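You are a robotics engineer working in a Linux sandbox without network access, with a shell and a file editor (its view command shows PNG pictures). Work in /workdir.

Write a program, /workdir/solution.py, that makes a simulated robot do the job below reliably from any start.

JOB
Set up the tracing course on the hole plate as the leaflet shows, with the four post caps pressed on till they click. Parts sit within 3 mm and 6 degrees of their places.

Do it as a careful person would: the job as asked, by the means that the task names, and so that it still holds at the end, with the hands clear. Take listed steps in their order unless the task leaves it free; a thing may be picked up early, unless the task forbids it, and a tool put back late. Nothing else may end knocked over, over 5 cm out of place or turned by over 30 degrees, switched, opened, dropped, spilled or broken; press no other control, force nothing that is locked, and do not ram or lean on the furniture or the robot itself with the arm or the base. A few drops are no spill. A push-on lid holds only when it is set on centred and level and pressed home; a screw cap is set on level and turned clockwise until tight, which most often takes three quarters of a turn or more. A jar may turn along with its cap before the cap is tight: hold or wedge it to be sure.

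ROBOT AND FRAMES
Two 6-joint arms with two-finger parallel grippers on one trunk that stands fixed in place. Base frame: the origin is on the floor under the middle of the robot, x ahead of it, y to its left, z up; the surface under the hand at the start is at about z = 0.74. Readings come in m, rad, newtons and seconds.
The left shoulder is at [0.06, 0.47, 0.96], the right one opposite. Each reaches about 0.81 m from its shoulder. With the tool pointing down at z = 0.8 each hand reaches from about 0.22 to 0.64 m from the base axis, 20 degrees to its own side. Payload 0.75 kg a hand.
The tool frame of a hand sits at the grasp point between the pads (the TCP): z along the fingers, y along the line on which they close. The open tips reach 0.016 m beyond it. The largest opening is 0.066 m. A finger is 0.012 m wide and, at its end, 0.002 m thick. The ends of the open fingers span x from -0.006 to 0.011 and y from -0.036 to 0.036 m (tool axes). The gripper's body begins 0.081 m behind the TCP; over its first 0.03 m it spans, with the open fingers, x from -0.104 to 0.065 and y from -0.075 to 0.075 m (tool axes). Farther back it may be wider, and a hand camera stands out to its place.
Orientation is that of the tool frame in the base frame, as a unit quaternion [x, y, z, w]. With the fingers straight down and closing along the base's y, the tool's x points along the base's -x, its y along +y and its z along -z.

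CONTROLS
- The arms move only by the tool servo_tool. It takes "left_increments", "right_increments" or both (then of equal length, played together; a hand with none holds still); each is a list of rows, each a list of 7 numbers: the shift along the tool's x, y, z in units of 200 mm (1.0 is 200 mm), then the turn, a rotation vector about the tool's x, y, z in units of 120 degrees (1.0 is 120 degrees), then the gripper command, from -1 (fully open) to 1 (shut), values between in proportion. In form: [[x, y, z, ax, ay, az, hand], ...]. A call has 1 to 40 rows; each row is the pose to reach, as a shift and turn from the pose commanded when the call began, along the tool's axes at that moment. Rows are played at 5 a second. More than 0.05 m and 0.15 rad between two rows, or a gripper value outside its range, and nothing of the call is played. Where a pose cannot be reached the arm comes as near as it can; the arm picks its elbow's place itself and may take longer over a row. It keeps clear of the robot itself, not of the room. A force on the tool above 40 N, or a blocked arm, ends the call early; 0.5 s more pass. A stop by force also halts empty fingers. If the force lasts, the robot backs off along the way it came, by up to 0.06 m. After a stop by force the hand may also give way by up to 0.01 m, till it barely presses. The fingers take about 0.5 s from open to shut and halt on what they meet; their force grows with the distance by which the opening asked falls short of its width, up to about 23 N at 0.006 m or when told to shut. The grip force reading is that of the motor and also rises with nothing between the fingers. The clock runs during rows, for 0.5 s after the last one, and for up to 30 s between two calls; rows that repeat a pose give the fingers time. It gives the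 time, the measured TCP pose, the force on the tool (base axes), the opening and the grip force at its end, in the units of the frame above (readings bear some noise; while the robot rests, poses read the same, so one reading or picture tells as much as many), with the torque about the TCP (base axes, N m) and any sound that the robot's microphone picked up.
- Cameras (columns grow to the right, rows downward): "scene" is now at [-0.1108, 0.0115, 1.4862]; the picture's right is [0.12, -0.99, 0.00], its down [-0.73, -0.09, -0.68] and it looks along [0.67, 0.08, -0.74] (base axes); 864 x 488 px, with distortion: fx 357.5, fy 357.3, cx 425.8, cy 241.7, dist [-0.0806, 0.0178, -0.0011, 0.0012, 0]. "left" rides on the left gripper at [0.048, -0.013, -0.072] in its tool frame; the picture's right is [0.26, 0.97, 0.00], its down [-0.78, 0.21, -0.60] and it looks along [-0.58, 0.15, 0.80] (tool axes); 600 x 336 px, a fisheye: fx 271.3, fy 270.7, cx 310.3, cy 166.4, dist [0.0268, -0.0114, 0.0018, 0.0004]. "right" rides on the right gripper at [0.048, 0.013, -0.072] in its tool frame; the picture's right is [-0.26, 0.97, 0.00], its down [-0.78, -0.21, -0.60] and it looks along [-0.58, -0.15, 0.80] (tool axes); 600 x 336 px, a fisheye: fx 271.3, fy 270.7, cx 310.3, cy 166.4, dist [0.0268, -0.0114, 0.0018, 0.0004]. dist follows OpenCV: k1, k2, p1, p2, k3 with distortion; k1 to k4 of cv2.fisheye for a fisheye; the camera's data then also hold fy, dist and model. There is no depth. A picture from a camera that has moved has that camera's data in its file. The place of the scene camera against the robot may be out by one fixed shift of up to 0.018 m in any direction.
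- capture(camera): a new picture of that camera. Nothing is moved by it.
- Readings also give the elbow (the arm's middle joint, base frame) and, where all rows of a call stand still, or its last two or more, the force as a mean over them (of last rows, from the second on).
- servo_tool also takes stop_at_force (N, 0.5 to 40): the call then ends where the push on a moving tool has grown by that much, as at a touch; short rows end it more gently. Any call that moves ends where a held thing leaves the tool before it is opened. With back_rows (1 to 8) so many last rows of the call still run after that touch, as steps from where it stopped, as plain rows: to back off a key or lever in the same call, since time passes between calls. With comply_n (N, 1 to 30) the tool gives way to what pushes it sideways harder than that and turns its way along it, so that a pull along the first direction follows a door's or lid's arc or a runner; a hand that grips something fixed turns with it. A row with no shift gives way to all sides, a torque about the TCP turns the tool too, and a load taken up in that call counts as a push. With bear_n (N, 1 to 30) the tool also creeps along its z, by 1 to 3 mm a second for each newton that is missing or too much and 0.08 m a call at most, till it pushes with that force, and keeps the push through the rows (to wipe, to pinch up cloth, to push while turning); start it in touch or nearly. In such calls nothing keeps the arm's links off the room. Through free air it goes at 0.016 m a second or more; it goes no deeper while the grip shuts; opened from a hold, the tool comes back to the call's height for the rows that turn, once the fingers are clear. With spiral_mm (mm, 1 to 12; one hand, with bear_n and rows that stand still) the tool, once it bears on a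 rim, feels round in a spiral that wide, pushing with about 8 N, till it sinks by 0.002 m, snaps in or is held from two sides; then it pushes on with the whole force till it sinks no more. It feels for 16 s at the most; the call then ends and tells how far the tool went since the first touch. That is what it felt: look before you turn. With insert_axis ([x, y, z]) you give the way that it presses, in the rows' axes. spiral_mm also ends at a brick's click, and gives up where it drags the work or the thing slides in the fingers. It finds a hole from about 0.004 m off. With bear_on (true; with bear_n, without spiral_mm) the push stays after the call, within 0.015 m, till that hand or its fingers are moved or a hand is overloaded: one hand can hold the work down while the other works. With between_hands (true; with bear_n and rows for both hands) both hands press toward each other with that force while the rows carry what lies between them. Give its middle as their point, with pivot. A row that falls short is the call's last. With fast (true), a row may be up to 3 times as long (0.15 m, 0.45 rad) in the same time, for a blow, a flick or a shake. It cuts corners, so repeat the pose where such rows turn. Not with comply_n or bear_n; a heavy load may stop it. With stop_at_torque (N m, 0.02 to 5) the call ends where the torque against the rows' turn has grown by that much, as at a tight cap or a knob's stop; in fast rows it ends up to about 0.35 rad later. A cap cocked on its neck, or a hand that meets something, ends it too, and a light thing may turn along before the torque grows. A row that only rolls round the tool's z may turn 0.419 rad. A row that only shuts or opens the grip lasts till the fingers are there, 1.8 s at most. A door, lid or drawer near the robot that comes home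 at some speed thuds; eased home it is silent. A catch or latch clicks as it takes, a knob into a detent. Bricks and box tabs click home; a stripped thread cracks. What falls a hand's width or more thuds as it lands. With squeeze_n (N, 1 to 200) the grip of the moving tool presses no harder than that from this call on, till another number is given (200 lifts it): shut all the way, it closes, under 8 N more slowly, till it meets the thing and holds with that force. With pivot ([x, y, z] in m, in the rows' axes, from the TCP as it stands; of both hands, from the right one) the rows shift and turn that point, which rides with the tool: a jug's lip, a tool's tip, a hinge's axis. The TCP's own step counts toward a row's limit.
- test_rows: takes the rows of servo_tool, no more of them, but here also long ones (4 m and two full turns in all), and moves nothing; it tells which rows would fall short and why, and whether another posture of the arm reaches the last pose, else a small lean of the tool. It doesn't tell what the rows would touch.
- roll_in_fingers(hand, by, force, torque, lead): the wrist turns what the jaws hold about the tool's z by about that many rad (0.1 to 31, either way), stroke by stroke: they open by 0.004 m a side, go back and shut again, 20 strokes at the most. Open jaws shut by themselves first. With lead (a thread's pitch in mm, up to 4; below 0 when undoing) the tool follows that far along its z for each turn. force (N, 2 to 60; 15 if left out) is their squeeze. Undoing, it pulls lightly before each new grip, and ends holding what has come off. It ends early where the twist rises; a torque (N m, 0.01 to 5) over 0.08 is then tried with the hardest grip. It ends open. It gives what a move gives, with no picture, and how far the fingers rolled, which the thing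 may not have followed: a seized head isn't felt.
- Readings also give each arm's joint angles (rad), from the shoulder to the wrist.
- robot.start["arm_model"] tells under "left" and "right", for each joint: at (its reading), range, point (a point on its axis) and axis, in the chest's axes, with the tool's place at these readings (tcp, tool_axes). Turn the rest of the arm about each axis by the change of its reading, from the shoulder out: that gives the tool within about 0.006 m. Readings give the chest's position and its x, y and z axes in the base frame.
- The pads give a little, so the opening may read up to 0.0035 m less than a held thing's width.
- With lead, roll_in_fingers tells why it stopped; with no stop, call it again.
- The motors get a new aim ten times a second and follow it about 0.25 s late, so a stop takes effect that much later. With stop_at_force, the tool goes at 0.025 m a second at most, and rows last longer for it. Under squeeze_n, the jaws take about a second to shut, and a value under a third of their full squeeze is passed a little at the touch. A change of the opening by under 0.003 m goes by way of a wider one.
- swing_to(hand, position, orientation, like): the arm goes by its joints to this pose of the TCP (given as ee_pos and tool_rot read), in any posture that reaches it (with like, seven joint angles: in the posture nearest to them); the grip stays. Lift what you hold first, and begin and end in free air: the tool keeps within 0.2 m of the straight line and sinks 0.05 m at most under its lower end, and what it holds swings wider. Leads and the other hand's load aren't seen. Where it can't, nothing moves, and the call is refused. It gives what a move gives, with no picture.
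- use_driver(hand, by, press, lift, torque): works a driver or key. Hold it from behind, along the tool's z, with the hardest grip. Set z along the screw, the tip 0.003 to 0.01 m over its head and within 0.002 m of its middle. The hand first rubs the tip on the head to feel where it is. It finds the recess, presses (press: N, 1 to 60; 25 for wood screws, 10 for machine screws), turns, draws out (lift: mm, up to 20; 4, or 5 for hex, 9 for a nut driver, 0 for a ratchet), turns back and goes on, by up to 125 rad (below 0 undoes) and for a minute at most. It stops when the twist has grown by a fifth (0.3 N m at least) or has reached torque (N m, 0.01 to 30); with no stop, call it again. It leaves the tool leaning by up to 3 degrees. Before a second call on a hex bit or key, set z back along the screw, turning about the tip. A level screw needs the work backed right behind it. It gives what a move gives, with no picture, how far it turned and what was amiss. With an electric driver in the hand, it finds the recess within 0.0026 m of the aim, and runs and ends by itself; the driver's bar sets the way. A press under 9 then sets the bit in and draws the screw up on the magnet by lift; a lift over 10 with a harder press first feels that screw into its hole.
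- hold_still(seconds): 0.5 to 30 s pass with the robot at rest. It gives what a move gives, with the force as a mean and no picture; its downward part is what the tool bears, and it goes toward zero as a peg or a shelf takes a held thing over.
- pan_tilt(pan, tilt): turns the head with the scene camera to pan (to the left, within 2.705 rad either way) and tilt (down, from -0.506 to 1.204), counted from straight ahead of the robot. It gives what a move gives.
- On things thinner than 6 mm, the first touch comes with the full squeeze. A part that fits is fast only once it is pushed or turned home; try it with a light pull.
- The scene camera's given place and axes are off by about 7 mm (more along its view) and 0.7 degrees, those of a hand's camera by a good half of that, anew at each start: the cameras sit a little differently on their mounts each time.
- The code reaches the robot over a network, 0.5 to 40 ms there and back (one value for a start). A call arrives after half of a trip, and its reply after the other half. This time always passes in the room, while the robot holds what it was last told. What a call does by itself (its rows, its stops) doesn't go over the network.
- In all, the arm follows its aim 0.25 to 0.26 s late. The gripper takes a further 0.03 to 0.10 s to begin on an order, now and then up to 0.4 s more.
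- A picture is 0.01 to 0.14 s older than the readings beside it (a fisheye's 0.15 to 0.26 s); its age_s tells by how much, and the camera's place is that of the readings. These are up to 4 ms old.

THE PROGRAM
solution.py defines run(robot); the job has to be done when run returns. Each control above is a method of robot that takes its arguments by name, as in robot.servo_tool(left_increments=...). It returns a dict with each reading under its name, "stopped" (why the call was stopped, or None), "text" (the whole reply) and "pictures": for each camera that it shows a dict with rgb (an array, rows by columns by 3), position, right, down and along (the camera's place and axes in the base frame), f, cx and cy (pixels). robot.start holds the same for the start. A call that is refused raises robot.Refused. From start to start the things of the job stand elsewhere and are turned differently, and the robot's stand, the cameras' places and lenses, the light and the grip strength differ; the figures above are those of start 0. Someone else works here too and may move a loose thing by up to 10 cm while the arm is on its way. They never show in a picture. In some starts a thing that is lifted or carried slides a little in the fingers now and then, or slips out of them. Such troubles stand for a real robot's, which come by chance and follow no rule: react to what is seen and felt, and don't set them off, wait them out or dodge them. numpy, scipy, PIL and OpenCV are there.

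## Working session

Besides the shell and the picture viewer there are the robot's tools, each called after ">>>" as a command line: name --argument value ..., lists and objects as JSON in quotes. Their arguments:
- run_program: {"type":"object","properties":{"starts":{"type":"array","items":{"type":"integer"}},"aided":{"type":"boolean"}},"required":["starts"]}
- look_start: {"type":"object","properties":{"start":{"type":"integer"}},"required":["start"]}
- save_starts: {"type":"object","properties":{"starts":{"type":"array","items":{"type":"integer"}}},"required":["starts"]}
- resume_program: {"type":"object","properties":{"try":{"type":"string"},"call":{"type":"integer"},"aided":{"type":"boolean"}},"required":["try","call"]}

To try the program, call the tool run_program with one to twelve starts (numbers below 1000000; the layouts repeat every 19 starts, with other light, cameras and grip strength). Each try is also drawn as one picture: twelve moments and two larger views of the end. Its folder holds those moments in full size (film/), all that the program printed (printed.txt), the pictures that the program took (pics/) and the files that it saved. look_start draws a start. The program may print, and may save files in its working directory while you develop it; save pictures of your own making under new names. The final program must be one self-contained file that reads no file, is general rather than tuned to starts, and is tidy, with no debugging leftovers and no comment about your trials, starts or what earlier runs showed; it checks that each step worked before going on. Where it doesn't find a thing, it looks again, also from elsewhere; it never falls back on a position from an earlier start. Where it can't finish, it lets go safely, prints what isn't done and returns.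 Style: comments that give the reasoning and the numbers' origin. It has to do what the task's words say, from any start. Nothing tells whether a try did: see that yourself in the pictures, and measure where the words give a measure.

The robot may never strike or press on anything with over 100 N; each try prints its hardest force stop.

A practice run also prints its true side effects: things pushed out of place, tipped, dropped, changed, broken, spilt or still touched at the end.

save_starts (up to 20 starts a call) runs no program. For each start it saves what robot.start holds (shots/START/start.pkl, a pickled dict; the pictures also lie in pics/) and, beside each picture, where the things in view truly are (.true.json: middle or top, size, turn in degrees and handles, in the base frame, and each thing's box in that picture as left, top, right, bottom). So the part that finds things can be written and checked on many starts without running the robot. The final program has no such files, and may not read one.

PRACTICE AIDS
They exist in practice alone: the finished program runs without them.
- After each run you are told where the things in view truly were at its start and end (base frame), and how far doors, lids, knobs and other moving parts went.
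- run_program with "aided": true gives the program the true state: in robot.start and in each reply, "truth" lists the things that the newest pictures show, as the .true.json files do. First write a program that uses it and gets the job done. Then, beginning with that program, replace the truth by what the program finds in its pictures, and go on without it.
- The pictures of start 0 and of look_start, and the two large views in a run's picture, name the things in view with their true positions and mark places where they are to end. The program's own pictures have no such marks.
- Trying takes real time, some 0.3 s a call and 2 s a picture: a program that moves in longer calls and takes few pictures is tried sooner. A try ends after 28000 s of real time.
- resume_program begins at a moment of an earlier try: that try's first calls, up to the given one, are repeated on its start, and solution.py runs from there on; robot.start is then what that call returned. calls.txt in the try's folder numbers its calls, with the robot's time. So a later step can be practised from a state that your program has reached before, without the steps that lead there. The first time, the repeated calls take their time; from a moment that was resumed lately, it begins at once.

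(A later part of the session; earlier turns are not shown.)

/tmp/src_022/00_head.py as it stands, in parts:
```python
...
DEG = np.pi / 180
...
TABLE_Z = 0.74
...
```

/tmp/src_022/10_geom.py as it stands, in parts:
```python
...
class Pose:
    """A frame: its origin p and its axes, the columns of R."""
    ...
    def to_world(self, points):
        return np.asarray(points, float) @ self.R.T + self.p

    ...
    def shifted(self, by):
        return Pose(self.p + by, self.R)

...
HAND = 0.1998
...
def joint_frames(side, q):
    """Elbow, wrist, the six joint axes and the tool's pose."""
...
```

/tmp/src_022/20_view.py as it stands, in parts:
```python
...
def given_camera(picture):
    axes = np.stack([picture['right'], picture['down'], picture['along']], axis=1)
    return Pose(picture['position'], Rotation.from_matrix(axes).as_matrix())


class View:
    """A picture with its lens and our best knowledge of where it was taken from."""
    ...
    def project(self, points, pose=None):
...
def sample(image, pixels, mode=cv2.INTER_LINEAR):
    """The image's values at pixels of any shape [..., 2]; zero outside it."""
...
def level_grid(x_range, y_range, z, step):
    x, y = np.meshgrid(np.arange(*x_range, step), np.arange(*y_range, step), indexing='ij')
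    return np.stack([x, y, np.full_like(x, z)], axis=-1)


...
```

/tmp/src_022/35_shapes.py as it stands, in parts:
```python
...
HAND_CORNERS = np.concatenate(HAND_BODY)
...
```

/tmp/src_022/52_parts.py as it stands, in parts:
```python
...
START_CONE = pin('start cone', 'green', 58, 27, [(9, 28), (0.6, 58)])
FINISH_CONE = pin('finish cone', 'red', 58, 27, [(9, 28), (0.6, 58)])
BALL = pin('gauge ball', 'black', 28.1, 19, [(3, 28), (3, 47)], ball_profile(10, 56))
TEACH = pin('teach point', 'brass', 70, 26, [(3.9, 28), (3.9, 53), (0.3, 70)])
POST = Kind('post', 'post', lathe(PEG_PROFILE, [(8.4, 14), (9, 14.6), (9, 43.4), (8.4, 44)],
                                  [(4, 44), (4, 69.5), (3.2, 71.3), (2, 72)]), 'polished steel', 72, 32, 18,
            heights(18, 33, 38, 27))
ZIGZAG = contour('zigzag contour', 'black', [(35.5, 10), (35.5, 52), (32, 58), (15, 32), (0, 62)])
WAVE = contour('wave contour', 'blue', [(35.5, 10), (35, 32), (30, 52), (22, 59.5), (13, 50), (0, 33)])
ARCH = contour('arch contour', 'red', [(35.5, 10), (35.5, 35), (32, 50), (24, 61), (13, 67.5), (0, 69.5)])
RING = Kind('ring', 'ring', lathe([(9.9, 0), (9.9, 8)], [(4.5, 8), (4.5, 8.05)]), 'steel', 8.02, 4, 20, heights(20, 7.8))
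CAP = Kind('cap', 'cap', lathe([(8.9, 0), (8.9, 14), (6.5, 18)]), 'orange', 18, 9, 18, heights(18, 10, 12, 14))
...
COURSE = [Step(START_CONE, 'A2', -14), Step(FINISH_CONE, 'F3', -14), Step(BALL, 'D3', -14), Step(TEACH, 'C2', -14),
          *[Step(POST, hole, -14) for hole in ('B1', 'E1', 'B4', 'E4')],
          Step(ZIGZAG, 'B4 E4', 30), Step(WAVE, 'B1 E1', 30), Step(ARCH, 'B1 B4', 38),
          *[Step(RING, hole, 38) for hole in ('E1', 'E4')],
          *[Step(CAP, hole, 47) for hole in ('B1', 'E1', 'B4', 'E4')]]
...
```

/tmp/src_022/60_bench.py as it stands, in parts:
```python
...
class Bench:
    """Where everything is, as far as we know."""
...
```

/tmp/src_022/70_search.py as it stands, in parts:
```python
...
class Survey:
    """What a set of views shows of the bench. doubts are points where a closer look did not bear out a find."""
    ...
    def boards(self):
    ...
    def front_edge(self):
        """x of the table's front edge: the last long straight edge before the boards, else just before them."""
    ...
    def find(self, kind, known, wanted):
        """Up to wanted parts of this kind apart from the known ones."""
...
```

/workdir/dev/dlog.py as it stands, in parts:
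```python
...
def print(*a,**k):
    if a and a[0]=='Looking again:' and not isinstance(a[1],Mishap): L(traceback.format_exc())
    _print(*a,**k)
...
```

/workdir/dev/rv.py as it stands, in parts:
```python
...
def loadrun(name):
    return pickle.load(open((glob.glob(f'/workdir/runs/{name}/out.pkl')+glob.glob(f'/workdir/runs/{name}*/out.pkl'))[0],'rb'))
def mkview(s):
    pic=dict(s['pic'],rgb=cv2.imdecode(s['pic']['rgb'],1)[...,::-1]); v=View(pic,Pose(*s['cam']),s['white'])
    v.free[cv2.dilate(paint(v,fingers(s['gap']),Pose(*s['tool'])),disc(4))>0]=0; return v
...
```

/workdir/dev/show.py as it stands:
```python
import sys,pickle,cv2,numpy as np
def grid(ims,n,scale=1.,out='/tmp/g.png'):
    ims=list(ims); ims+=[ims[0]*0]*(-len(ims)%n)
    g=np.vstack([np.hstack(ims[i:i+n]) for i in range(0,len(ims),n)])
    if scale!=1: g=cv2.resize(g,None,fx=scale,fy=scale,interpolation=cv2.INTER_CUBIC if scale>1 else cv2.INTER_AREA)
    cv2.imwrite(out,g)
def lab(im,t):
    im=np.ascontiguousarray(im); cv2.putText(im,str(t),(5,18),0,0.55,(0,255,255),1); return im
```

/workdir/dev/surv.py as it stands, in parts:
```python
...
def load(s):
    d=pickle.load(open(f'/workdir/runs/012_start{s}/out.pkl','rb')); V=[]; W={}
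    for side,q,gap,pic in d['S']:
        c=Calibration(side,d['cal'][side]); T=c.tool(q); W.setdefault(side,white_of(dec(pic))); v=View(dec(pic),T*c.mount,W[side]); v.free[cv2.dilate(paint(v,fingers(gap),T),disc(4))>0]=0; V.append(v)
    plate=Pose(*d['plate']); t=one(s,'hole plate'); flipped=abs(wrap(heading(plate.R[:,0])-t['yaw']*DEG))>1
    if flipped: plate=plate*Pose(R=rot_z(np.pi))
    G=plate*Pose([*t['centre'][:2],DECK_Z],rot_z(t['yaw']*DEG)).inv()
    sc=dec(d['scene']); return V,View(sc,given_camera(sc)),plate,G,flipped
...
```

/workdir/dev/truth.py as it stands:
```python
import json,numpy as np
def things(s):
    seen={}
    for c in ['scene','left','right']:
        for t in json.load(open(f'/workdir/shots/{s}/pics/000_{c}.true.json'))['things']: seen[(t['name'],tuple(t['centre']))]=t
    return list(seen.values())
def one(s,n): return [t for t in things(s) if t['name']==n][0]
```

```bash
cd /workdir/dev; cat src/35_shapes.py src/45_calib.py; cat src/30_plate.py
```

```text
# ---------------------------------------------------------------- shapes

class Shape:
    """A solid made of convex pieces, each given by its corners."""

    def __init__(self, pieces):
        self.pieces = pieces
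        self.hulls = [ConvexHull(piece) for piece in pieces]
        faces = [np.unique(hull.equations.round(6), axis=0) for hull in self.hulls]
        self.faces = np.concatenate(faces)
        self.first_faces = np.cumsum([0] + [len(some) for some in faces[:-1]])

    def skin(self, spacing):
        """Points about this far apart along all edges."""
        points = [np.concatenate(self.pieces)]
        for hull in self.hulls:
            ends = hull.points[np.concatenate([hull.simplices[:, pair] for pair in ([0, 1], [1, 2], [0, 2])])]
            shares = np.linspace(0, 1, int(2 * np.ptp(hull.points, axis=0).max() / spacing) + 2)[:, None, None]
            points.append((ends[:, 0] * (1 - shares) + ends[:, 1] * shares).reshape(-1, 3))
        points = np.concatenate(points)
        return points[np.unique(np.round(points / spacing), axis=0, return_index=True)[1]]

    def distance(self, points):
        """A lower bound of each point's distance from the solid; negative inside."""
        heights = points @ self.faces[:, :3].T + self.faces[:, 3]
        return np.maximum.reduceat(heights, self.first_faces, axis=1).min(axis=1)

    def hides(self, points, eye):
        """Whether the solid stands between each point and the eye."""
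        here = points @ self.faces[:, :3].T + self.faces[:, 3] + 0.08 * MM
        rise = (eye - points) @ self.faces[:, :3].T + 1e-12
        enters = np.maximum.reduceat(np.where(rise < 0, -here / rise, 0), self.first_faces, axis=1)
        leaves = np.minimum.reduceat(np.where(rise > 0, -here / rise, 1), self.first_faces, axis=1)
        return (np.maximum(enters, 0) < leaves).any(axis=1)


def lathe(*profiles, count=24):
    """Convex pieces of a round part, each from a profile of (radius, height) pairs in mm."""
    angles = np.linspace(0, 2 * np.pi, count, endpoint=False)
    return [np.concatenate([np.c_[r * np.cos(angles), r * np.sin(angles), np.full(count, z)] for r, z in profile]) * MM
            for profile in profiles]


def ball_profile(radius, height, count=9):
    return [(radius * np.sin(a), height - radius * np.cos(a)) for a in np.linspace(0.2, np.pi - 0.2, count)]


def slab(length, width, bottom, top, corner):
    """A box with rounded upright edges, in mm."""
    rim = [(sx * (length / 2 - corner + corner * np.cos(a)), sy * (width / 2 - corner + corner * np.sin(a)))
           for sx in (-1, 1) for sy in (-1, 1) for a in np.linspace(0, np.pi / 2, 4)]
    return np.array([(x, y, z) for x, y in rim for z in (bottom, top)]) * MM


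def sections(*levels):
    """The corners of a convex piece given by rectangles (x range, y range, z) in mm."""
    return np.array([(a, b, z) for x, y, z in levels for a in x for b in y]) * MM


# The hand in the tool's frame, from pictures that the other hand took of it.
FINGER = [sections(((0.3, 7.7), (0, 1.5), 15.4), ((-15, 14.5), (2.8, 19.5), -22)),
          sections(((-15, 18), (3, 25), -21), ((-19, 23), (3.5, 32), -29), ((-27, 28), (5, 31), -52),
                   ((-19, 19), (7, 30), -75))]
HAND_BODY = [sections(((-24, 24), (-78, 78), -73), ((-24, 24), (-78, 78), -102)),                   # rail
             sections(((20, 60), (-26, 26), -66), ((20, 65), (-26, 26), -94)),                      # camera
             sections(((-104, -85), (-27, 27), -91), ((-111, -36), (-27, 27), -114), ((-95, -36), (-27, 27), -137)),
             sections(((-40, 30), (-28, 28), -86), ((-40, 30), (-28, 28), -230))]                   # wrist
HAND_CORNERS = np.concatenate(HAND_BODY)
PAD = np.array([3.5, 0, 9.5]) * MM      # middle of the pads


def past_trunk(tool):
    """How far the hand's body would reach into the room that the robot keeps free round its trunk."""
    corners = tool.to_world(HAND_CORNERS)
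    return 0.178 - np.min(corners[:, 0] + 2 * np.maximum(corners[:, 2] - 0.97, 0))


def within_reach(side, pose):
    """The pose, moved as far as it takes to clear the trunk and to keep the elbow a little bent."""
    pose = pose.shifted([max(past_trunk(pose), 0), 0, 0])
    wrist = pose.p - HAND * pose.R[:, 2] - shoulder(side)
    beyond = np.hypot(*wrist[:2]) - np.sqrt(max(0.602 ** 2 - wrist[2] ** 2, 0))
    return pose.shifted(-max(beyond, 0) * unit(wrist * [1, 1, 0]))


def fingers(gap):
    return [(piece + [0, gap / 2, 0]) * [1, sign, 1] for piece in FINGER for sign in (-1, 1)]


def paint(view, pieces, pose):
    """The pixels that these convex pieces cover."""
    mask = np.zeros(view.grey.shape, np.uint8)
    for piece in pieces:
        corners = pose.to_world(piece)
        if view.pose.to_local(corners)[:, 2].max() > 0:
            hull = cv2.convexHull(np.clip(view.project(corners), -2000, 2000).astype(np.float32))
            cv2.fillConvexPoly(mask, np.round(hull * 16).astype(np.int32), 1, shift=4)
    return mask


def outline(view, shape, pose, spacing=3.0):
    """Points (part frame) some pixels apart along a shape's visible edges, their pixels and outward normals."""
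    eye = pose.to_local(view.pose.p)
    points, tangents = [], []
    for piece in shape.pieces:
        along = unit(piece.mean(axis=0) - eye)
        across = unit(np.cross(along, [0.3, 0.5, 0.81]))
        ahead = (piece - eye) @ np.c_[across, np.cross(along, across), along]
        flat = (ahead[:, :2] / np.maximum(ahead[:, 2:], 1e-3) * view.focal[0]).astype(np.float32)
        ring = cv2.convexHull(flat, returnPoints=False).ravel()
        ring = np.r_[ring, ring[0]]
        marks = np.r_[0, np.cumsum(np.linalg.norm(np.diff(flat[ring], axis=0), axis=1))]
        at = np.arange(spacing / 2, min(marks[-1], 3000), spacing)
        edge = np.searchsorted(marks, at) - 1
        share = ((at - marks[edge]) / (marks[edge + 1] - marks[edge]))[:, None]
        first, second = piece[ring[edge]], piece[ring[edge + 1]]
        points.append(first * (1 - share) + second * share)
        tangents.append(unit(second - first))
    points, tangents = np.concatenate(points), np.concatenate(tangents)
    visible = ~shape.hides(points, eye)
    points, tangents = points[visible], tangents[visible]
    pixels = view.project(pose.to_world(points))
    run = unit(view.project(pose.to_world(points + 0.1 * MM * tangents)) - pixels)
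    return points, pixels, np.c_[run[:, 1], -run[:, 0]]
# ---------------------------------------------------------------- calibration on the plate

def calibrate(arms, plate, sightings):
    """Fits both arms' calibrations and the plate's place to all holes seen; returns the plate.

    A sighting is (side, motor angles, camera pose in the plate's frame). Play in the gears leaves about
    0.1 degrees per joint unexplained, so each picture counts as one camera pose that good.
    """
    size = len(Calibration.SPREAD)
    sides = list(arms)
    loads = [gravity_load(side, q) for side, q, _ in sightings]
    error = np.repeat([0.45 * MM, 0.12 * DEG], 3)

    def unpack(x):
        cals = {side: Calibration(side, x[k * size:(k + 1) * size] * Calibration.SPREAD)
                for k, side in enumerate(sides)}
        return cals, plate.nudged(np.r_[x[-3:-1] * 0.05, 0, 0, 0, x[-1] * 0.1])

    def residuals(x):
        cals, moved = unpack(x)
        parts = [x]
        for (side, q, camera), load in zip(sightings, loads):
            model, seen = cals[side].tool(q, load) * cals[side].mount, moved * camera
            parts.append(np.r_[model.p - seen.p, cv2.Rodrigues(model.R @ seen.R.T)[0].ravel()] / error)
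        return np.concatenate(parts)

    start = np.r_[np.concatenate([arms[side].cal.x / Calibration.SPREAD for side in sides]), 0, 0, 0]
    cals, plate = unpack(least_squares(residuals, start, loss='soft_l1', f_scale=2.5, max_nfev=15).x)
    for side in sides:
        arms[side].cal = cals[side]
    return plate


# ---------------------------------------------------------------- the hole plate
# Plate frame: origin in the middle of its top, x from column A to F, y from row 1 to 4.
# The holes are 40 mm apart and the orange name bar lies along row 1.

HOLES = {column + row: np.array([(i - 2.5) * 0.04, (j - 1.5) * 0.04, 0.0])
         for i, column in enumerate('ABCDEF') for j, row in enumerate('1234')}
HOLE_POINTS = np.array(list(HOLES.values()))
NAME_BAR = level_grid((-0.05, 0.051), (-0.084, -0.073), 5 * MM, 5 * MM).reshape(-1, 3)


def spot_darkness(grey, radius):
    """How much darker (0 to 1) each pixel is than its surroundings, for spots under that radius."""
    around = cv2.morphologyEx(grey, cv2.MORPH_CLOSE, disc(radius))
    return (around - grey) / (around + 10)


def find_plate(view):
    """The plate in a picture of the whole bench, by its pattern of holes; None if not seen."""
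    step = 2 * MM
    grid = level_grid((0.15, 0.85), (-0.45, 0.45), DECK_Z, step)
    dark = spot_darkness(sample(view.grey, view.project(grid)), 5)
    spots = np.clip(cv2.GaussianBlur(dark, (0, 0), 1.5) - cv2.GaussianBlur(dark, (0, 0), 5), -0.1, 0.1)
    best = (-np.inf, None, None)
    for yaw in np.arange(0, 180, 2) * DEG:
        pattern = np.zeros((141, 141), np.float32)
        cells = np.round((HOLE_POINTS @ rot_z(yaw).T)[:, :2] / step).astype(int) + 70
        pattern[cells[:, 0], cells[:, 1]] = 1 / len(cells)
        score = cv2.filter2D(spots, -1, pattern, borderType=cv2.BORDER_CONSTANT)
        at = np.unravel_index(score.argmax(), score.shape)
        if score[at] > best[0]:
            best = (score[at], grid[at], yaw)
    if best[0] < 0.035:
        return None
    return Pose(best[1], rot_z(best[2]))


def right_way_round(views, plate):
    """The holes look the same from both sides; the name bar tells which row is the first."""
    plates = [plate * Pose(R=rot_z(turn)) for turn in (0, np.pi)]
    orange = [sum(sample(view.colour('orange'), view.project(way.to_world(NAME_BAR))).sum() for view in views)
              for way in plates]
    return plates[int(np.argmax(orange))]


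def dark_spots(view):
    """Middles of the small round dark patches: candidates for holes."""
    grey = cv2.GaussianBlur(view.grey, (0, 0), 0.7)
    mask = (spot_darkness(grey, 18 if view.fisheye else 4) > 0.28) & (view.free > 0)
    _, _, stats, middles = cv2.connectedComponentsWithStats(mask.astype(np.uint8))
    area, box = stats[:, 4], stats[:, 2] * stats[:, 3]
    return middles[(area > 3) & (area < 1200) & (area > 0.5 * box)]


def camera_from_points(view, start, points, pixels, shift=0.03, turn=0.1):
    """The camera's pose that puts the points on the pixels, kept near start where they leave it open."""
    spread = np.repeat([shift, turn], 3)

    def residuals(x):
        return np.r_[(view.project(points, start.nudged(x * spread)) - pixels).ravel() / 0.3, x]

    return start.nudged(least_squares(residuals, np.zeros(6), loss='soft_l1', max_nfev=25).x * spread)


def hole_middles(view, camera, plate):
    """Indices of the holes that show as whole rings near their expected places, and their pixels."""
    angles = np.linspace(0, 2 * np.pi, 24, endpoint=False)
    spokes = np.c_[np.cos(angles), np.sin(angles), 0 * angles]
    radii = np.linspace(2 * MM, 8 * MM, 31)
    circle = np.c_[spokes[:, :2], np.ones(len(spokes))]
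    pixels = view.project(plate.to_world(HOLE_POINTS[:, None, None] + spokes[:, None] * radii[:, None]), camera)
    greys = sample(view.grey, pixels, cv2.INTER_CUBIC)
    found, middles = [], []
    for k in np.nonzero(view.shows(pixels).all(axis=(1, 2)))[0]:
        rise = np.maximum(np.diff(greys[k], axis=1), 0) ** 2
        edge = rise @ ((radii[1:] + radii[:-1]) / 2) / (rise.sum(axis=1) + 1e-9)
        fit = np.linalg.lstsq(circle, edge, rcond=None)[0]
        is_dark = np.mean(greys[k][:, :5]) < 0.8 * np.percentile(greys[k][:, -3:], 20)
        if is_dark and np.std(circle @ fit - edge) < 0.35 * MM and abs(fit[2] - 4.6 * MM) < 0.8 * MM:
            found.append(k)
            middles.append(HOLE_POINTS[k] + [fit[0], fit[1], 0])
    return np.array(found, int), view.project(plate.to_world(np.reshape(middles, (-1, 3))), camera)


def match_holes(view, plate, reach):
    """The plate's holes in a picture, if they lie within reach of where they are expected.

    Returns their indices, their pixels and the camera's pose that they imply, or None.
    """
    spots = dark_spots(view)
    if len(spots) < 4:
        return None
    holes = plate.to_world(HOLE_POINTS)
    flat = view.on_level(spots, DECK_Z)
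    shifts = (flat[:, None] - holes[None]).reshape(-1, 3)
    shifts = shifts[np.linalg.norm(shifts, axis=1) < reach]
    # Every pairing of a spot with a hole proposes a shift; the best supported ones are tried out.
    votes = np.exp(-np.sum((shifts[:, None] - shifts[None]) ** 2, axis=2) / (5 * MM) ** 2).sum(axis=1)
    best, tried = None, []
    for shift in shifts[np.argsort(-votes)]:
        if len(tried) == 6:
            break
        if any(np.linalg.norm(shift - other) < 15 * MM for other in tried):
            continue
        tried.append(shift)
        camera = view.pose.shifted(-shift)
        for limit in (8 * MM, 8 * MM, 4 * MM, 2 * MM):
            gaps = np.linalg.norm(view.project(holes, camera)[:, None] - spots[None], axis=2)
            near = gaps.min(axis=1) < limit * view.focal[0] / np.linalg.norm(holes - camera.p, axis=1) + 0.5
            if near.sum() < 4:
                break
            camera = camera_from_points(view, camera, holes[near], spots[gaps.argmin(axis=1)][near])
        else:
            if best is None or near.sum() > best[0]:
                best = (near.sum(), camera)
    if best is None:
        return None
    camera = best[1]
    # The pattern repeats, so it may have been matched a row or column off: count the spots on it.
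    cells = plate.to_local(camera.to_world(view.pose.to_local(flat)))[:, :2] / 0.04 + [2.5, 1.5]
    cells = np.round(cells[np.abs(cells - np.round(cells)).max(axis=1) < 0.08])
    steps = sorted(np.ndindex(5, 5), key=lambda step: np.abs(np.subtract(step, 2)).sum())
    counts = [np.all((cells + step - 2 >= 0) & (cells + step - 2 <= [5, 3]), axis=1).sum() for step in steps]
    if max(counts) > counts[0] + 1:
        camera = camera.shifted(plate.R[:, :2] @ np.subtract(steps[int(np.argmax(counts))], 2) * 0.04)
    for _ in range(2):
        found, pixels = hole_middles(view, camera, plate)
        if len(found) < 4:
            return None
        camera = camera_from_points(view, view.pose, holes[found], pixels)
    good = np.linalg.norm(view.project(holes[found], camera) - pixels, axis=1) < 0.8
    return (found[good], pixels[good], camera) if good.sum() >= 4 else None


def plate_through(view, plate, holes, pixels, shift, turn):
    """The plate, lying level, that has these holes on these pixels; shift and turn say how far it may be from plate."""
    model = plate.to_world(HOLE_POINTS[holes])
    gaps = (view.on_level(pixels, DECK_Z) - model)[:, :2]
    middle = model.mean(axis=0)
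    swirl = np.cross(UP, model - middle)[:, :2]
    noise = (0.3 * MM) ** 2
    angle = np.sum(swirl * gaps) / (np.sum(swirl ** 2) + noise / turn ** 2)
    move = np.r_[gaps.sum(axis=0) / (len(gaps) + noise / shift ** 2), 0]
    return Pose(middle + move, rot_z(angle)) * Pose(-middle) * plate


def plate_in(view, plate, reach):
    """The plate where a hand's picture shows it; None if it is not within reach of plate.

    Two holes just where they are expected are proof enough; else at least four must be matched.
    """
    found, pixels = hole_middles(view, view.pose, plate)
    for _ in range(2):
        if len(found) >= 2:
            seen = plate_through(view, plate, found, pixels, 3 * MM, 1 * DEG)
            found, pixels = hole_middles(view, view.pose, seen)
    if len(found) >= 2:
        seen = plate_through(view, plate, found, pixels, 3 * MM, 1 * DEG)
        if np.median(np.linalg.norm(view.on_level(pixels, DECK_Z) - seen.to_world(HOLE_POINTS[found]), axis=1)) < 0.8 * MM:
            return seen
    match = match_holes(view, plate, reach)
    if match is None:
        return None
    for _ in range(2):
        plate = plate_through(view, plate, match[0], match[1], reach, 10 * DEG)
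    return plate


def plate_close_up(view, plate):
    """The plate as this very picture has it, and the holes that show; play in the gears allows a little."""
    camera = view.pose
    for _ in range(2):
        found, pixels = hole_middles(view, camera, plate)
        if len(found):
            camera = camera_from_points(view, view.pose, plate.to_world(HOLE_POINTS[found]), pixels, 1.2 * MM, 0.2 * DEG)
    return view.pose * camera.inv() * plate, found
```

```bash
cd /workdir/dev; cat lib.py | head -40; cat tb.py; python3 - <<'E'
import sys; sys.path.append('/workdir/dev')
from lib import *
for q in ([-42,30,130,57,48,26],[-46,35,128,60,57,-160]):
    q=np.array(q)*DEG; e,w,a,t=joint_frames('right',q); print(e.round(3),w.round(3),t.p.round(3), t.to_world(HAND_CORNERS)[:,1].min().round(3))
    t2=t.shifted(0.12*t.R[:,2]/t.R[2,2]); print(' backed',(t2.p-HAND*t2.R[:,2]).round(3),t2.to_world(HAND_CORNERS)[:,1].min().round(3))
import json
print(json.load(open('/workdir/shots/3/pics/000_scene.true.json')) if os.path.exists('/workdir/shots/3/pics/000_scene.true.json') else os.listdir('/workdir/shots/3'))
E
```

```text
import glob,pickle,json,sys,time
for f in sorted(glob.glob('/workdir/dev/src/*.py')): exec(compile(open(f).read(),f,'exec'))
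from show import grid as show_grid, lab
from truth import things, one
np.set_printoptions(precision=3,suppress=True,linewidth=170)
def loadpic(path):
    p=json.load(open(path[:-4]+'.json')); p['rgb']=cv2.imread(path)[...,::-1].copy(); return p
from lib import *
KINDS={k.name:k for k in (START_CONE,FINISH_CONE,BALL,TEACH,ZIGZAG,WAVE,ARCH)}; KINDS.update({'course post':POST,'spacer ring':RING,'post cap':CAP})
def truth_bench(s):
    T=things(s); p=one(s,'hole plate'); plate=Pose([*p['centre'][:2],DECK_Z],rot_z(p['yaw']*DEG))
    posts=[t for t in T if t['name']=='course post']; B=Pose([*np.mean([t['centre'][:2] for t in posts],0),DECK_Z],rot_z((posts[0]['yaw']+90)*DEG))*Pose([-0.081,0,0])
    t=one(s,'arch contour'); A=Pose([*t['centre'][:2],DECK_Z],rot_z((t['yaw']+90)*DEG))*Pose([-0.034,0,0])
    if s==5: A=Pose([0.475,0.268,DECK_Z],rot_z(4*DEG))
    b=Bench(plate); b.boards=[A,B]; b.front=B.p[0]-0.125-0.08
    for t in T:
        k=KINDS.get(t['name'])
        if k is None or k is CAP: continue
        if t['tilt']>20:
            R=rot_z(LY.get(s,t['yaw'])*DEG)@rot_y(np.pi/2); pose=Pose(np.array(t['centre'])-R[:,2]*k.height/2,R); pose.p[2]=TABLE_Z+0.01
        else: pose=Pose([*t['centre'][:2],t['foot_top_z'][0]+(0.002 if s==5 and k is WAVE else 0)],rot_z(t['yaw']*DEG))
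        b.parts.append(Part(k,pose))
    b.parts+=[Part(CAP,B*Pose([-0.08,y,0])) for y in (-.075,-.025,.025,.075)]
    b.complete(); return b
LY={1:183,16:181,4:183,7:-88,18:117}
def lying():
    from surv import load
    for s,k in ((1,BALL),(16,BALL),(4,FINISH_CONE),(7,FINISH_CONE),(18,START_CONE)):
        V,sc,plate,G,fl=load(s); S=Survey([V[k] for k in (0,3,8,11)]+V[16:28],(0.22,0.74),(-0.66,0.5)); B=S.boards(); decks=[(plate,PLATE_SIZE)]+[(b,BOARD_SIZE) for b in B]
        P=S.find(k,decks,[],1); print(s,[(p.middle,heading(p.pose.R[:,2])/DEG,p.pose.R[2,2]) for p in P],one(s,k.name))
if __name__=='__main__': lying()
[ 0.21  -0.605  1.19 ] [ 0.286 -0.674  0.908] [ 0.347 -0.561  0.755] -0.731
 backed [ 0.238 -0.762  1.028] -0.819
[ 0.213 -0.629  1.172] [ 0.274 -0.692  0.885] [ 0.345 -0.556  0.756] -0.743
 backed [ 0.208 -0.818  1.005] -0.869Traceback (most recent call last):
  File "<stdin>", line 7, in <module>
NameError: name 'os' is not defined. Did you forget to import 'os'?
```

```bash
cd /workdir/dev; cat show.py; cat > t_wall.py <<'E'
from lib import *
import pickle
ims=[]
for s in range(19):
    st=pickle.load(open(f'/workdir/shots/{s}/start.pkl','rb')); p=st['pictures']['scene']; v=View(p,given_camera(p))
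    g=level_grid((0.1,1.1),(-1.1,0.9),TABLE_Z,0.005); im=sample(v.rgb,v.project(g))[::-1,::-1,::-1]; im=np.ascontiguousarray(np.clip(im*1.1,0,255).astype(np.uint8))
    for y in (-0.8,-0.7,0.7):
        c=int((0.9-y)/0.005); im[::6,c]=(0,0,255)
    ims.append(lab(im,str(s)))
show_grid(ims,4)
E
python3 t_wall.py
```

```text
import sys,pickle,cv2,numpy as np
def grid(ims,n,scale=1.,out='/tmp/g.png'):
    ims=list(ims); ims+=[ims[0]*0]*(-len(ims)%n)
    g=np.vstack([np.hstack(ims[i:i+n]) for i in range(0,len(ims),n)])
    if scale!=1: g=cv2.resize(g,None,fx=scale,fy=scale,interpolation=cv2.INTER_CUBIC if scale>1 else cv2.INTER_AREA)
    cv2.imwrite(out,g)
def lab(im,t):
    im=np.ascontiguousarray(im); cv2.putText(im,str(t),(5,18),0,0.55,(0,255,255),1); return im
```

View /tmp/g.png

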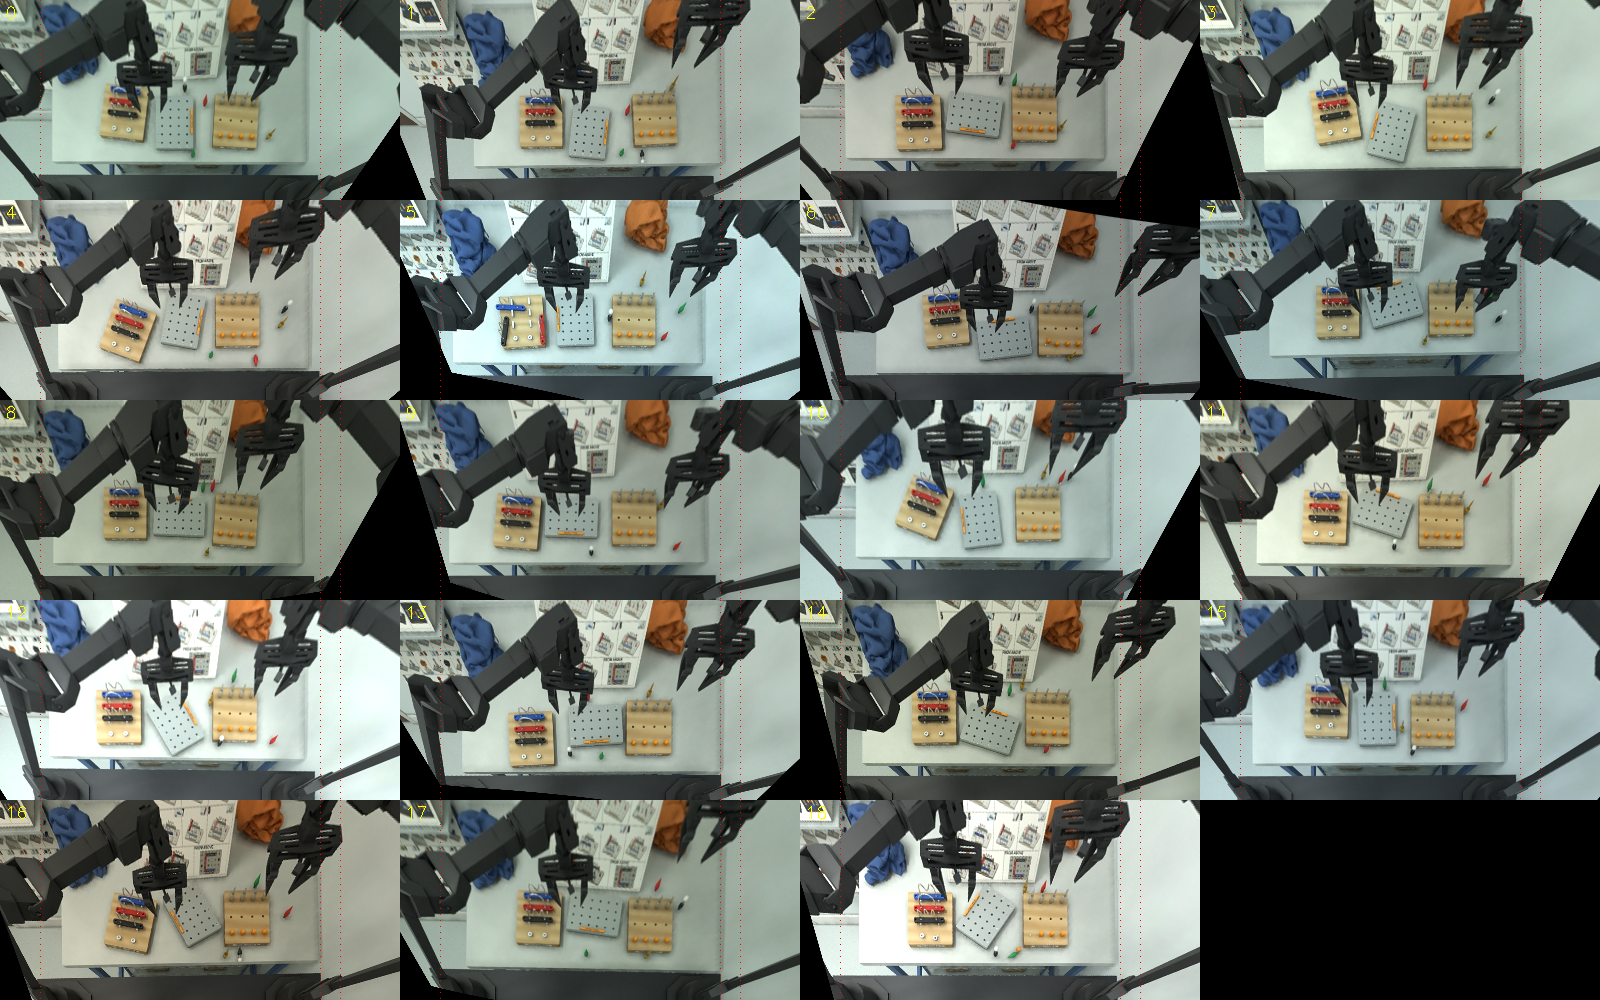

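```bash
cd /workdir/dev; cat > t_mem.py <<'E'
from rv import *
import resource
rss=lambda:resource.getrusage(0).ru_maxrss//1024
print('base',rss())
d=loadrun(sys.argv[1]); e=d['events'][0]; shots=d['shots'][e['n']-16:e['n']]; del d
print('load',rss())
views=[mkview(s) for s in shots]; print('views',rss())
b=Bench(Pose(*e['plate'])); sv=Survey(views,b,[]); b.boards=sv.boards(); b.front=sv.front_edge(); print('boards',rss())
for kind in (ARCH, WAVE, ZIGZAG, START_CONE, FINISH_CONE, BALL, TEACH, CAP, RING, POST):
    t=time.time(); n=sum(s.kind is kind for s in COURSE); b.parts+=sv.find(kind,b.parts,n); print(kind.name,len(b.parts),rss(),'%.1f'%(time.time()-t))
E
python3 t_mem.py 022_start39; cd ../runs;  grep -v "settle rot" 022_start48/log.txt | grep -A14 "zigzag contour at" | cut -c1-300 | head -24
```

```text
base 97
load 107
views 239
boards 292
arch contour 1 362 3.2
wave contour 2 362 4.8
zigzag contour 3 369 6.1
start cone 4 409 1.0
finish cone 5 409 0.7
gauge ball 6 409 3.0
teach point 7 409 0.9
cap 11 415 0.6
ring 13 440 1.3
post 17 452 1.1
t=174 zigzag contour at B4-E4 left tilt 30 turn 165 pad [35.5  0.  21. ] cost 2.7 from [494 284 769] to [460 -52 792] q [ 40  38  90 -37  59 116] [ 63  58  46 -28  61  65] open [19. 19.]
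    #72 spot [ 0.4 -0.2 -0.9] [ 0.2  0.3 -0.3] 0.60
    #73 spot [-0.8 -0.8  0.2] [0.1 0.7 0.1] 0.55
      >> 504.4 ['stopped in row 10 (left hand): the held thing left the tool; the commanded pose is now the measured one']
!! MISHAP the left arm was stopped: stopped in row 10 (left hand): the held thing left the tool; the commanded pose is now the measured one
    #80 plate (array([ 0.3, -0.3]), 0.03, 7)
    #79 plate (array([0.2, 0.9]), 0.17, 7)
    #78 plate (array([-0.6,  2.5]), 0.1, 5)
    #88 plate (array([-0.1,  0.1]), 0.07, 4)
survey #90 plate [452.9   6.9 762. ] -173.0 front 0.285 back 0.666 boards [([479.9, -272.3], 1), ([511.5, 276.9], -21)]
    arch c [545, 263, 771]; wave c [596, 244, 768]; cap [403, -348, 761]; cap [402, -298, 761]; cap [399, -198, 760]; cap [400, -248, 761]; ring [442, 341, 763]; ring [418, 275, 761]
!! MISHAP no zigzag contour is to be seen
    #94 plate (array([-0.7,  1. ]), 0.11, 6)
    #95 plate (array([-0.3,  0.3]), 0.08, 9)
    #96 plate (array([ 0.6, -0.5]), 0.08, 6)
```

```bash
cd /workdir/dev; python3 rv.py 022_start48 73 77 78 79 80 81
```

```text
(no output)
```

View /tmp/g.png

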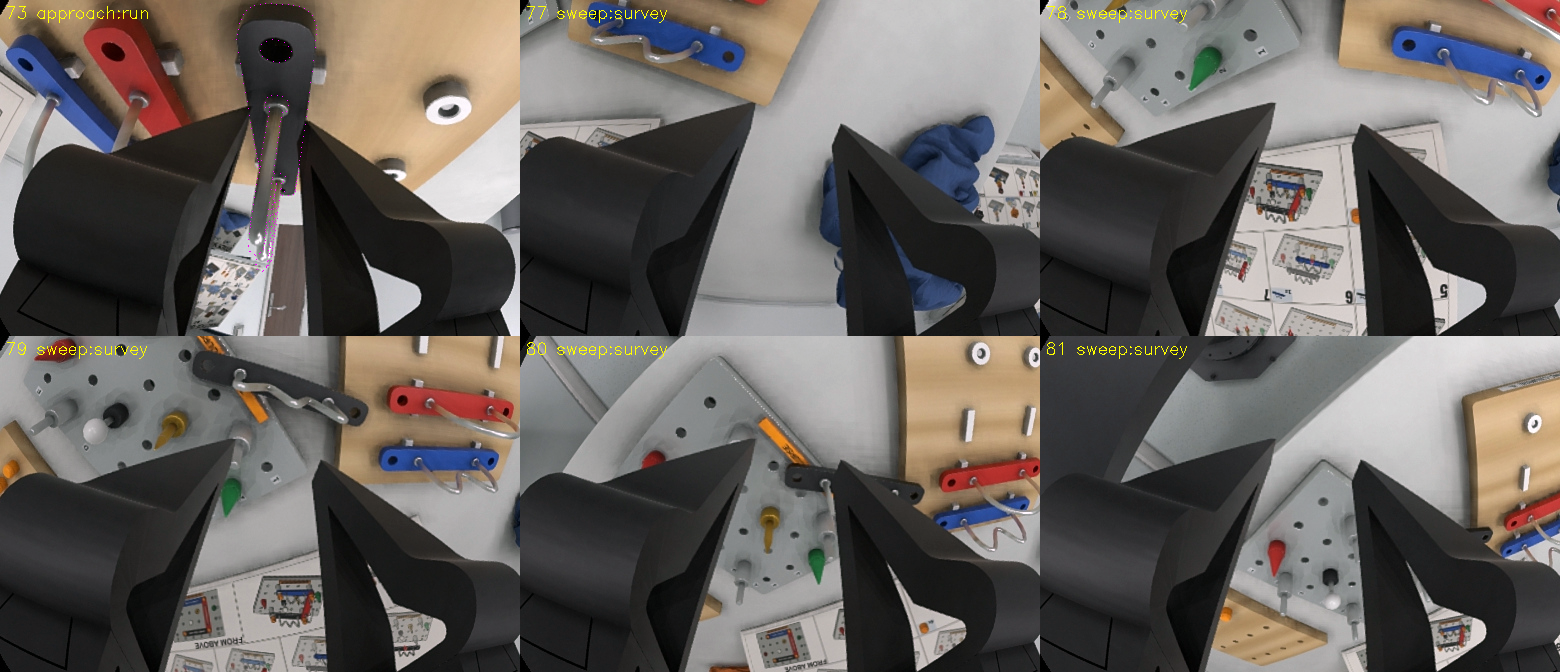

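```bash
cd /workdir/runs;  grep -v "settle rot" 022_start43/log.txt | sed -n '/zigzag contour at/,$p' | grep -v " plate " | cut -c1-330 | head -60
```

```text
t=634 zigzag contour at B4-E4 right tilt 20 turn 0 pad [35.5  0.  21. ] cost 1.3 from [318  -2 738] to [483 -49 792] q [ 59  47  77  15  40 -41] [ 47  56  48 -16  63  50] open [19. 19.]
    #93 spot [-0.8  2.9  1. ] [1.5 0.1 0. ] 0.57
    #94 spot [-0.8 -0.9  0.5] [ 0.6 -0.6 -0.6] 0.56
    #95 spot [-0.5 -0.2  0.6] [ 0.5  0.  -0.3] 0.56
    #96 inhand [ 3.5 -0.5 -1.1] [-1.4 -4.9 -0.3] 0.78 gap 3.8
    #97 inhand [ 1.5 -0.1 -0.7] [ 0.1 -2.1  0.2] 0.78 gap 3.8
    #97 seat [ 0.2  1.2 -0.5] holes 2 nb [ 0.7  1.2 -0.4]
      feel False #99 aim [0. 0.] swing 17 [-1.1,-0.2,-0.6;-0.1,1.9|-1] [2.0,-1.3,-0.6;-20.6,0.6|-1]
    #100 inhand [ 4.8  1.3 -8.3] [  2.3 -11.1  -0.5] 0.42 gap 3.8
!! MISHAP the zigzag contour does not sit in the fingers as it should
      put_back aim [-164.9   55.3  -54.4] got [-164.2   55.7  -53.4] sink 28.0 rot [ 1.4 -1.9 86.7] F [ -5 -12  12] 0.1,1.0,9.5|-0 0.7,2.4,6.0|3 0.0,-0.6,1.4|5 0.6,0.4,1.0|6
    arch c [423, 170, 763]; wave c [528, 324, 760]; zigzag [314, -2, 737]; cap [400, -355, 760]; cap [399, -206, 762]; cap [400, -305, 761]; cap [399, -254, 762]; ring [377, 298, 762]; ring [383, 229, 762]
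t=792 zigzag contour at B4-E4 right tilt 0 turn 0 pad [35.5  0.  21. ] cost 1.5 from [314  -2 737] to [483 -48 792] q [ 63  55  57   0  65 -19] [  48   54   49    0   77 -135] open [19. 19.]
    #117 spot [-1.1  2.4  0.7] [-1.9  1.4 -1.6] 0.74
    #118 spot [-0.9  0.3  0.5] [ 0.5 -0.7 -0.1] 0.60
    #119 inhand [-1.8  0.1  0.7] [-0.4  1.  -1. ] 0.59 gap 3.9
    #120 inhand [-0.2 -0.   0.5] [-0.1  0.1  0.1] 0.60 gap 3.9
    #120 seat [ 0.4  0.6 -0.6] holes 5 nb [ 0.3 -0.1 -0.2]
      feel True #125 aim [0. 0.] swing 2 [3.3,0.6,0.5;-5.4,2.1|-3] [-0.0,0.3,0.2;-5.6,0.1|-2] [1.3,0.6,0.4;-9.9,-2.7|-4] [0.6,0.4,0.2;-9.9,-3.3|-3] ~[2.8,1.9,2.3;-14.5,-9.5|-2]
      press aim [ 2.8  2.1 -2.5] got [ 2.   1.  -2.3] sink 28.0 rot [ 1.3 -2.6  0. ] F [5 7 4] 0.1,-0.4,13.9|-2 -0.8,-0.2,8.0|-1 -0.1,-0.0,2.5|-3 0.9,0.7,2.4|-2 0.6,-0.1,1.0|-0 0.7,1.1,0.2|0
    #126 inhand [-0.2 -0.2  0.4] [-0.5  0.2  0.1] 0.66 gap 3.9
    #127 seat [ 0.1  0.3 -0.4] holes 4 nb [ 0.3  0.1 -0.1]
    #127 check True [-0.1  0.2  0. ]
t=770 wave contour at B1-E1 left tilt 10 turn 0 pad [35.5  0.  21. ] cost 1.3 from [528 324 763] to [478  72 792] q [ 18  40  83  11  55 -79] [43 57 43 -7 73 47] open [19. 19.]
    #128 spot [ 0.   0.9 -1. ] [-0.8  0.2 -0.2] 0.84
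    #129 spot [-0.2 -1.6 -1.3] [ 0.2 -0.3 -0.1] 0.63
    #130 inhand [ 1.4 -0.2 -0.6] [ 0.5 -2.9  0.9] 0.70 gap 3.9
    #131 inhand [ 0.1 -0.1 -0.8] [-0.2 -0.4  0.2] 0.70 gap 3.9
    #131 seat [ 1.  -0.9 -0.7] holes 3 nb [ 0.  -0.4 -0.5]
      feel False #134 aim [0. 0.] swing 12 [-2.6,0.3,0.2;2.5,-1.4|-3] [-0.0,-0.5,-0.4;2.0,-0.7|-2] ~[4.2,-1.1,-0.3;-13.6,3.8|-1]
    #135 inhand [ 1.3  0.4 -1. ] [ 1.6 -3.4 -2.8] 0.35 gap 3.9
    #135 seat [ 1.2 -1.2  1. ] holes 4 nb [ 1.2 -1.2  1. ]
!! MISHAP the wave contour does not sit in the fingers as it should
      put_back aim [ 57.9 250.4 -34.9] got [ 58.8 250.8 -29.3] sink 28.0 rot [  0.5  -0.1 -93.8] F [-5  3 13] 0.1,-0.4,12.2|1 1.3,0.4,8.5|3 0.5,0.5,5.8|5 0.9,0.4,5.6|9
    arch c [425, 170, 760]; cap [400, -355, 761]; cap [399, -205, 761]; cap [400, -307, 762]; cap [399, -255, 761]; ring [377, 298, 762]; ring [383, 228, 762]
!! MISHAP no wave contour is to be seen
    arch c [424, 170, 759]; cap [401, -356, 761]; cap [400, -205, 761]; cap [400, -307, 761]; cap [400, -255, 761]; ring [378, 298, 762]; ring [383, 228, 762]
!! MISHAP no wave contour is to be seen
    arch c [424, 170, 762]; cap [401, -355, 761]; cap [400, -205, 761]; cap [400, -305, 762]; cap [400, -255, 761]; ring [377, 298, 762]; ring [384, 228, 762]; wave c [515, 326, 786]L
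!! MISHAP there is no way to bring the wave contour at B1-E1
    arch c [423, 170, 763]; cap [402, -355, 760]; cap [399, -205, 761]; cap [400, -304, 762]; cap [400, -254, 762]; ring [377, 298, 762]; ring [382, 228, 762]; wave c [516, 326, 781]L
!! MISHAP there is no way to bring the wave contour at B1-E1
    arch c [424, 170, 761]; cap [400, -355, 761]; cap [399, -205, 761]; cap [399, -304, 762]; cap [400, -255, 762]; ring [378, 298, 762]; ring [383, 228, 762]
!! MISHAP no wave contour is to be seen
    arch c [424, 169, 759]; cap [400, -356, 760]; cap [400, -205, 761]; cap [400, -306, 761]; cap [400, -255, 761]; ring [378, 298, 762]; ring [383, 228, 762]
!! MISHAP no wave contour is to be seen
end t=1331 real 2300 cpu 153
```

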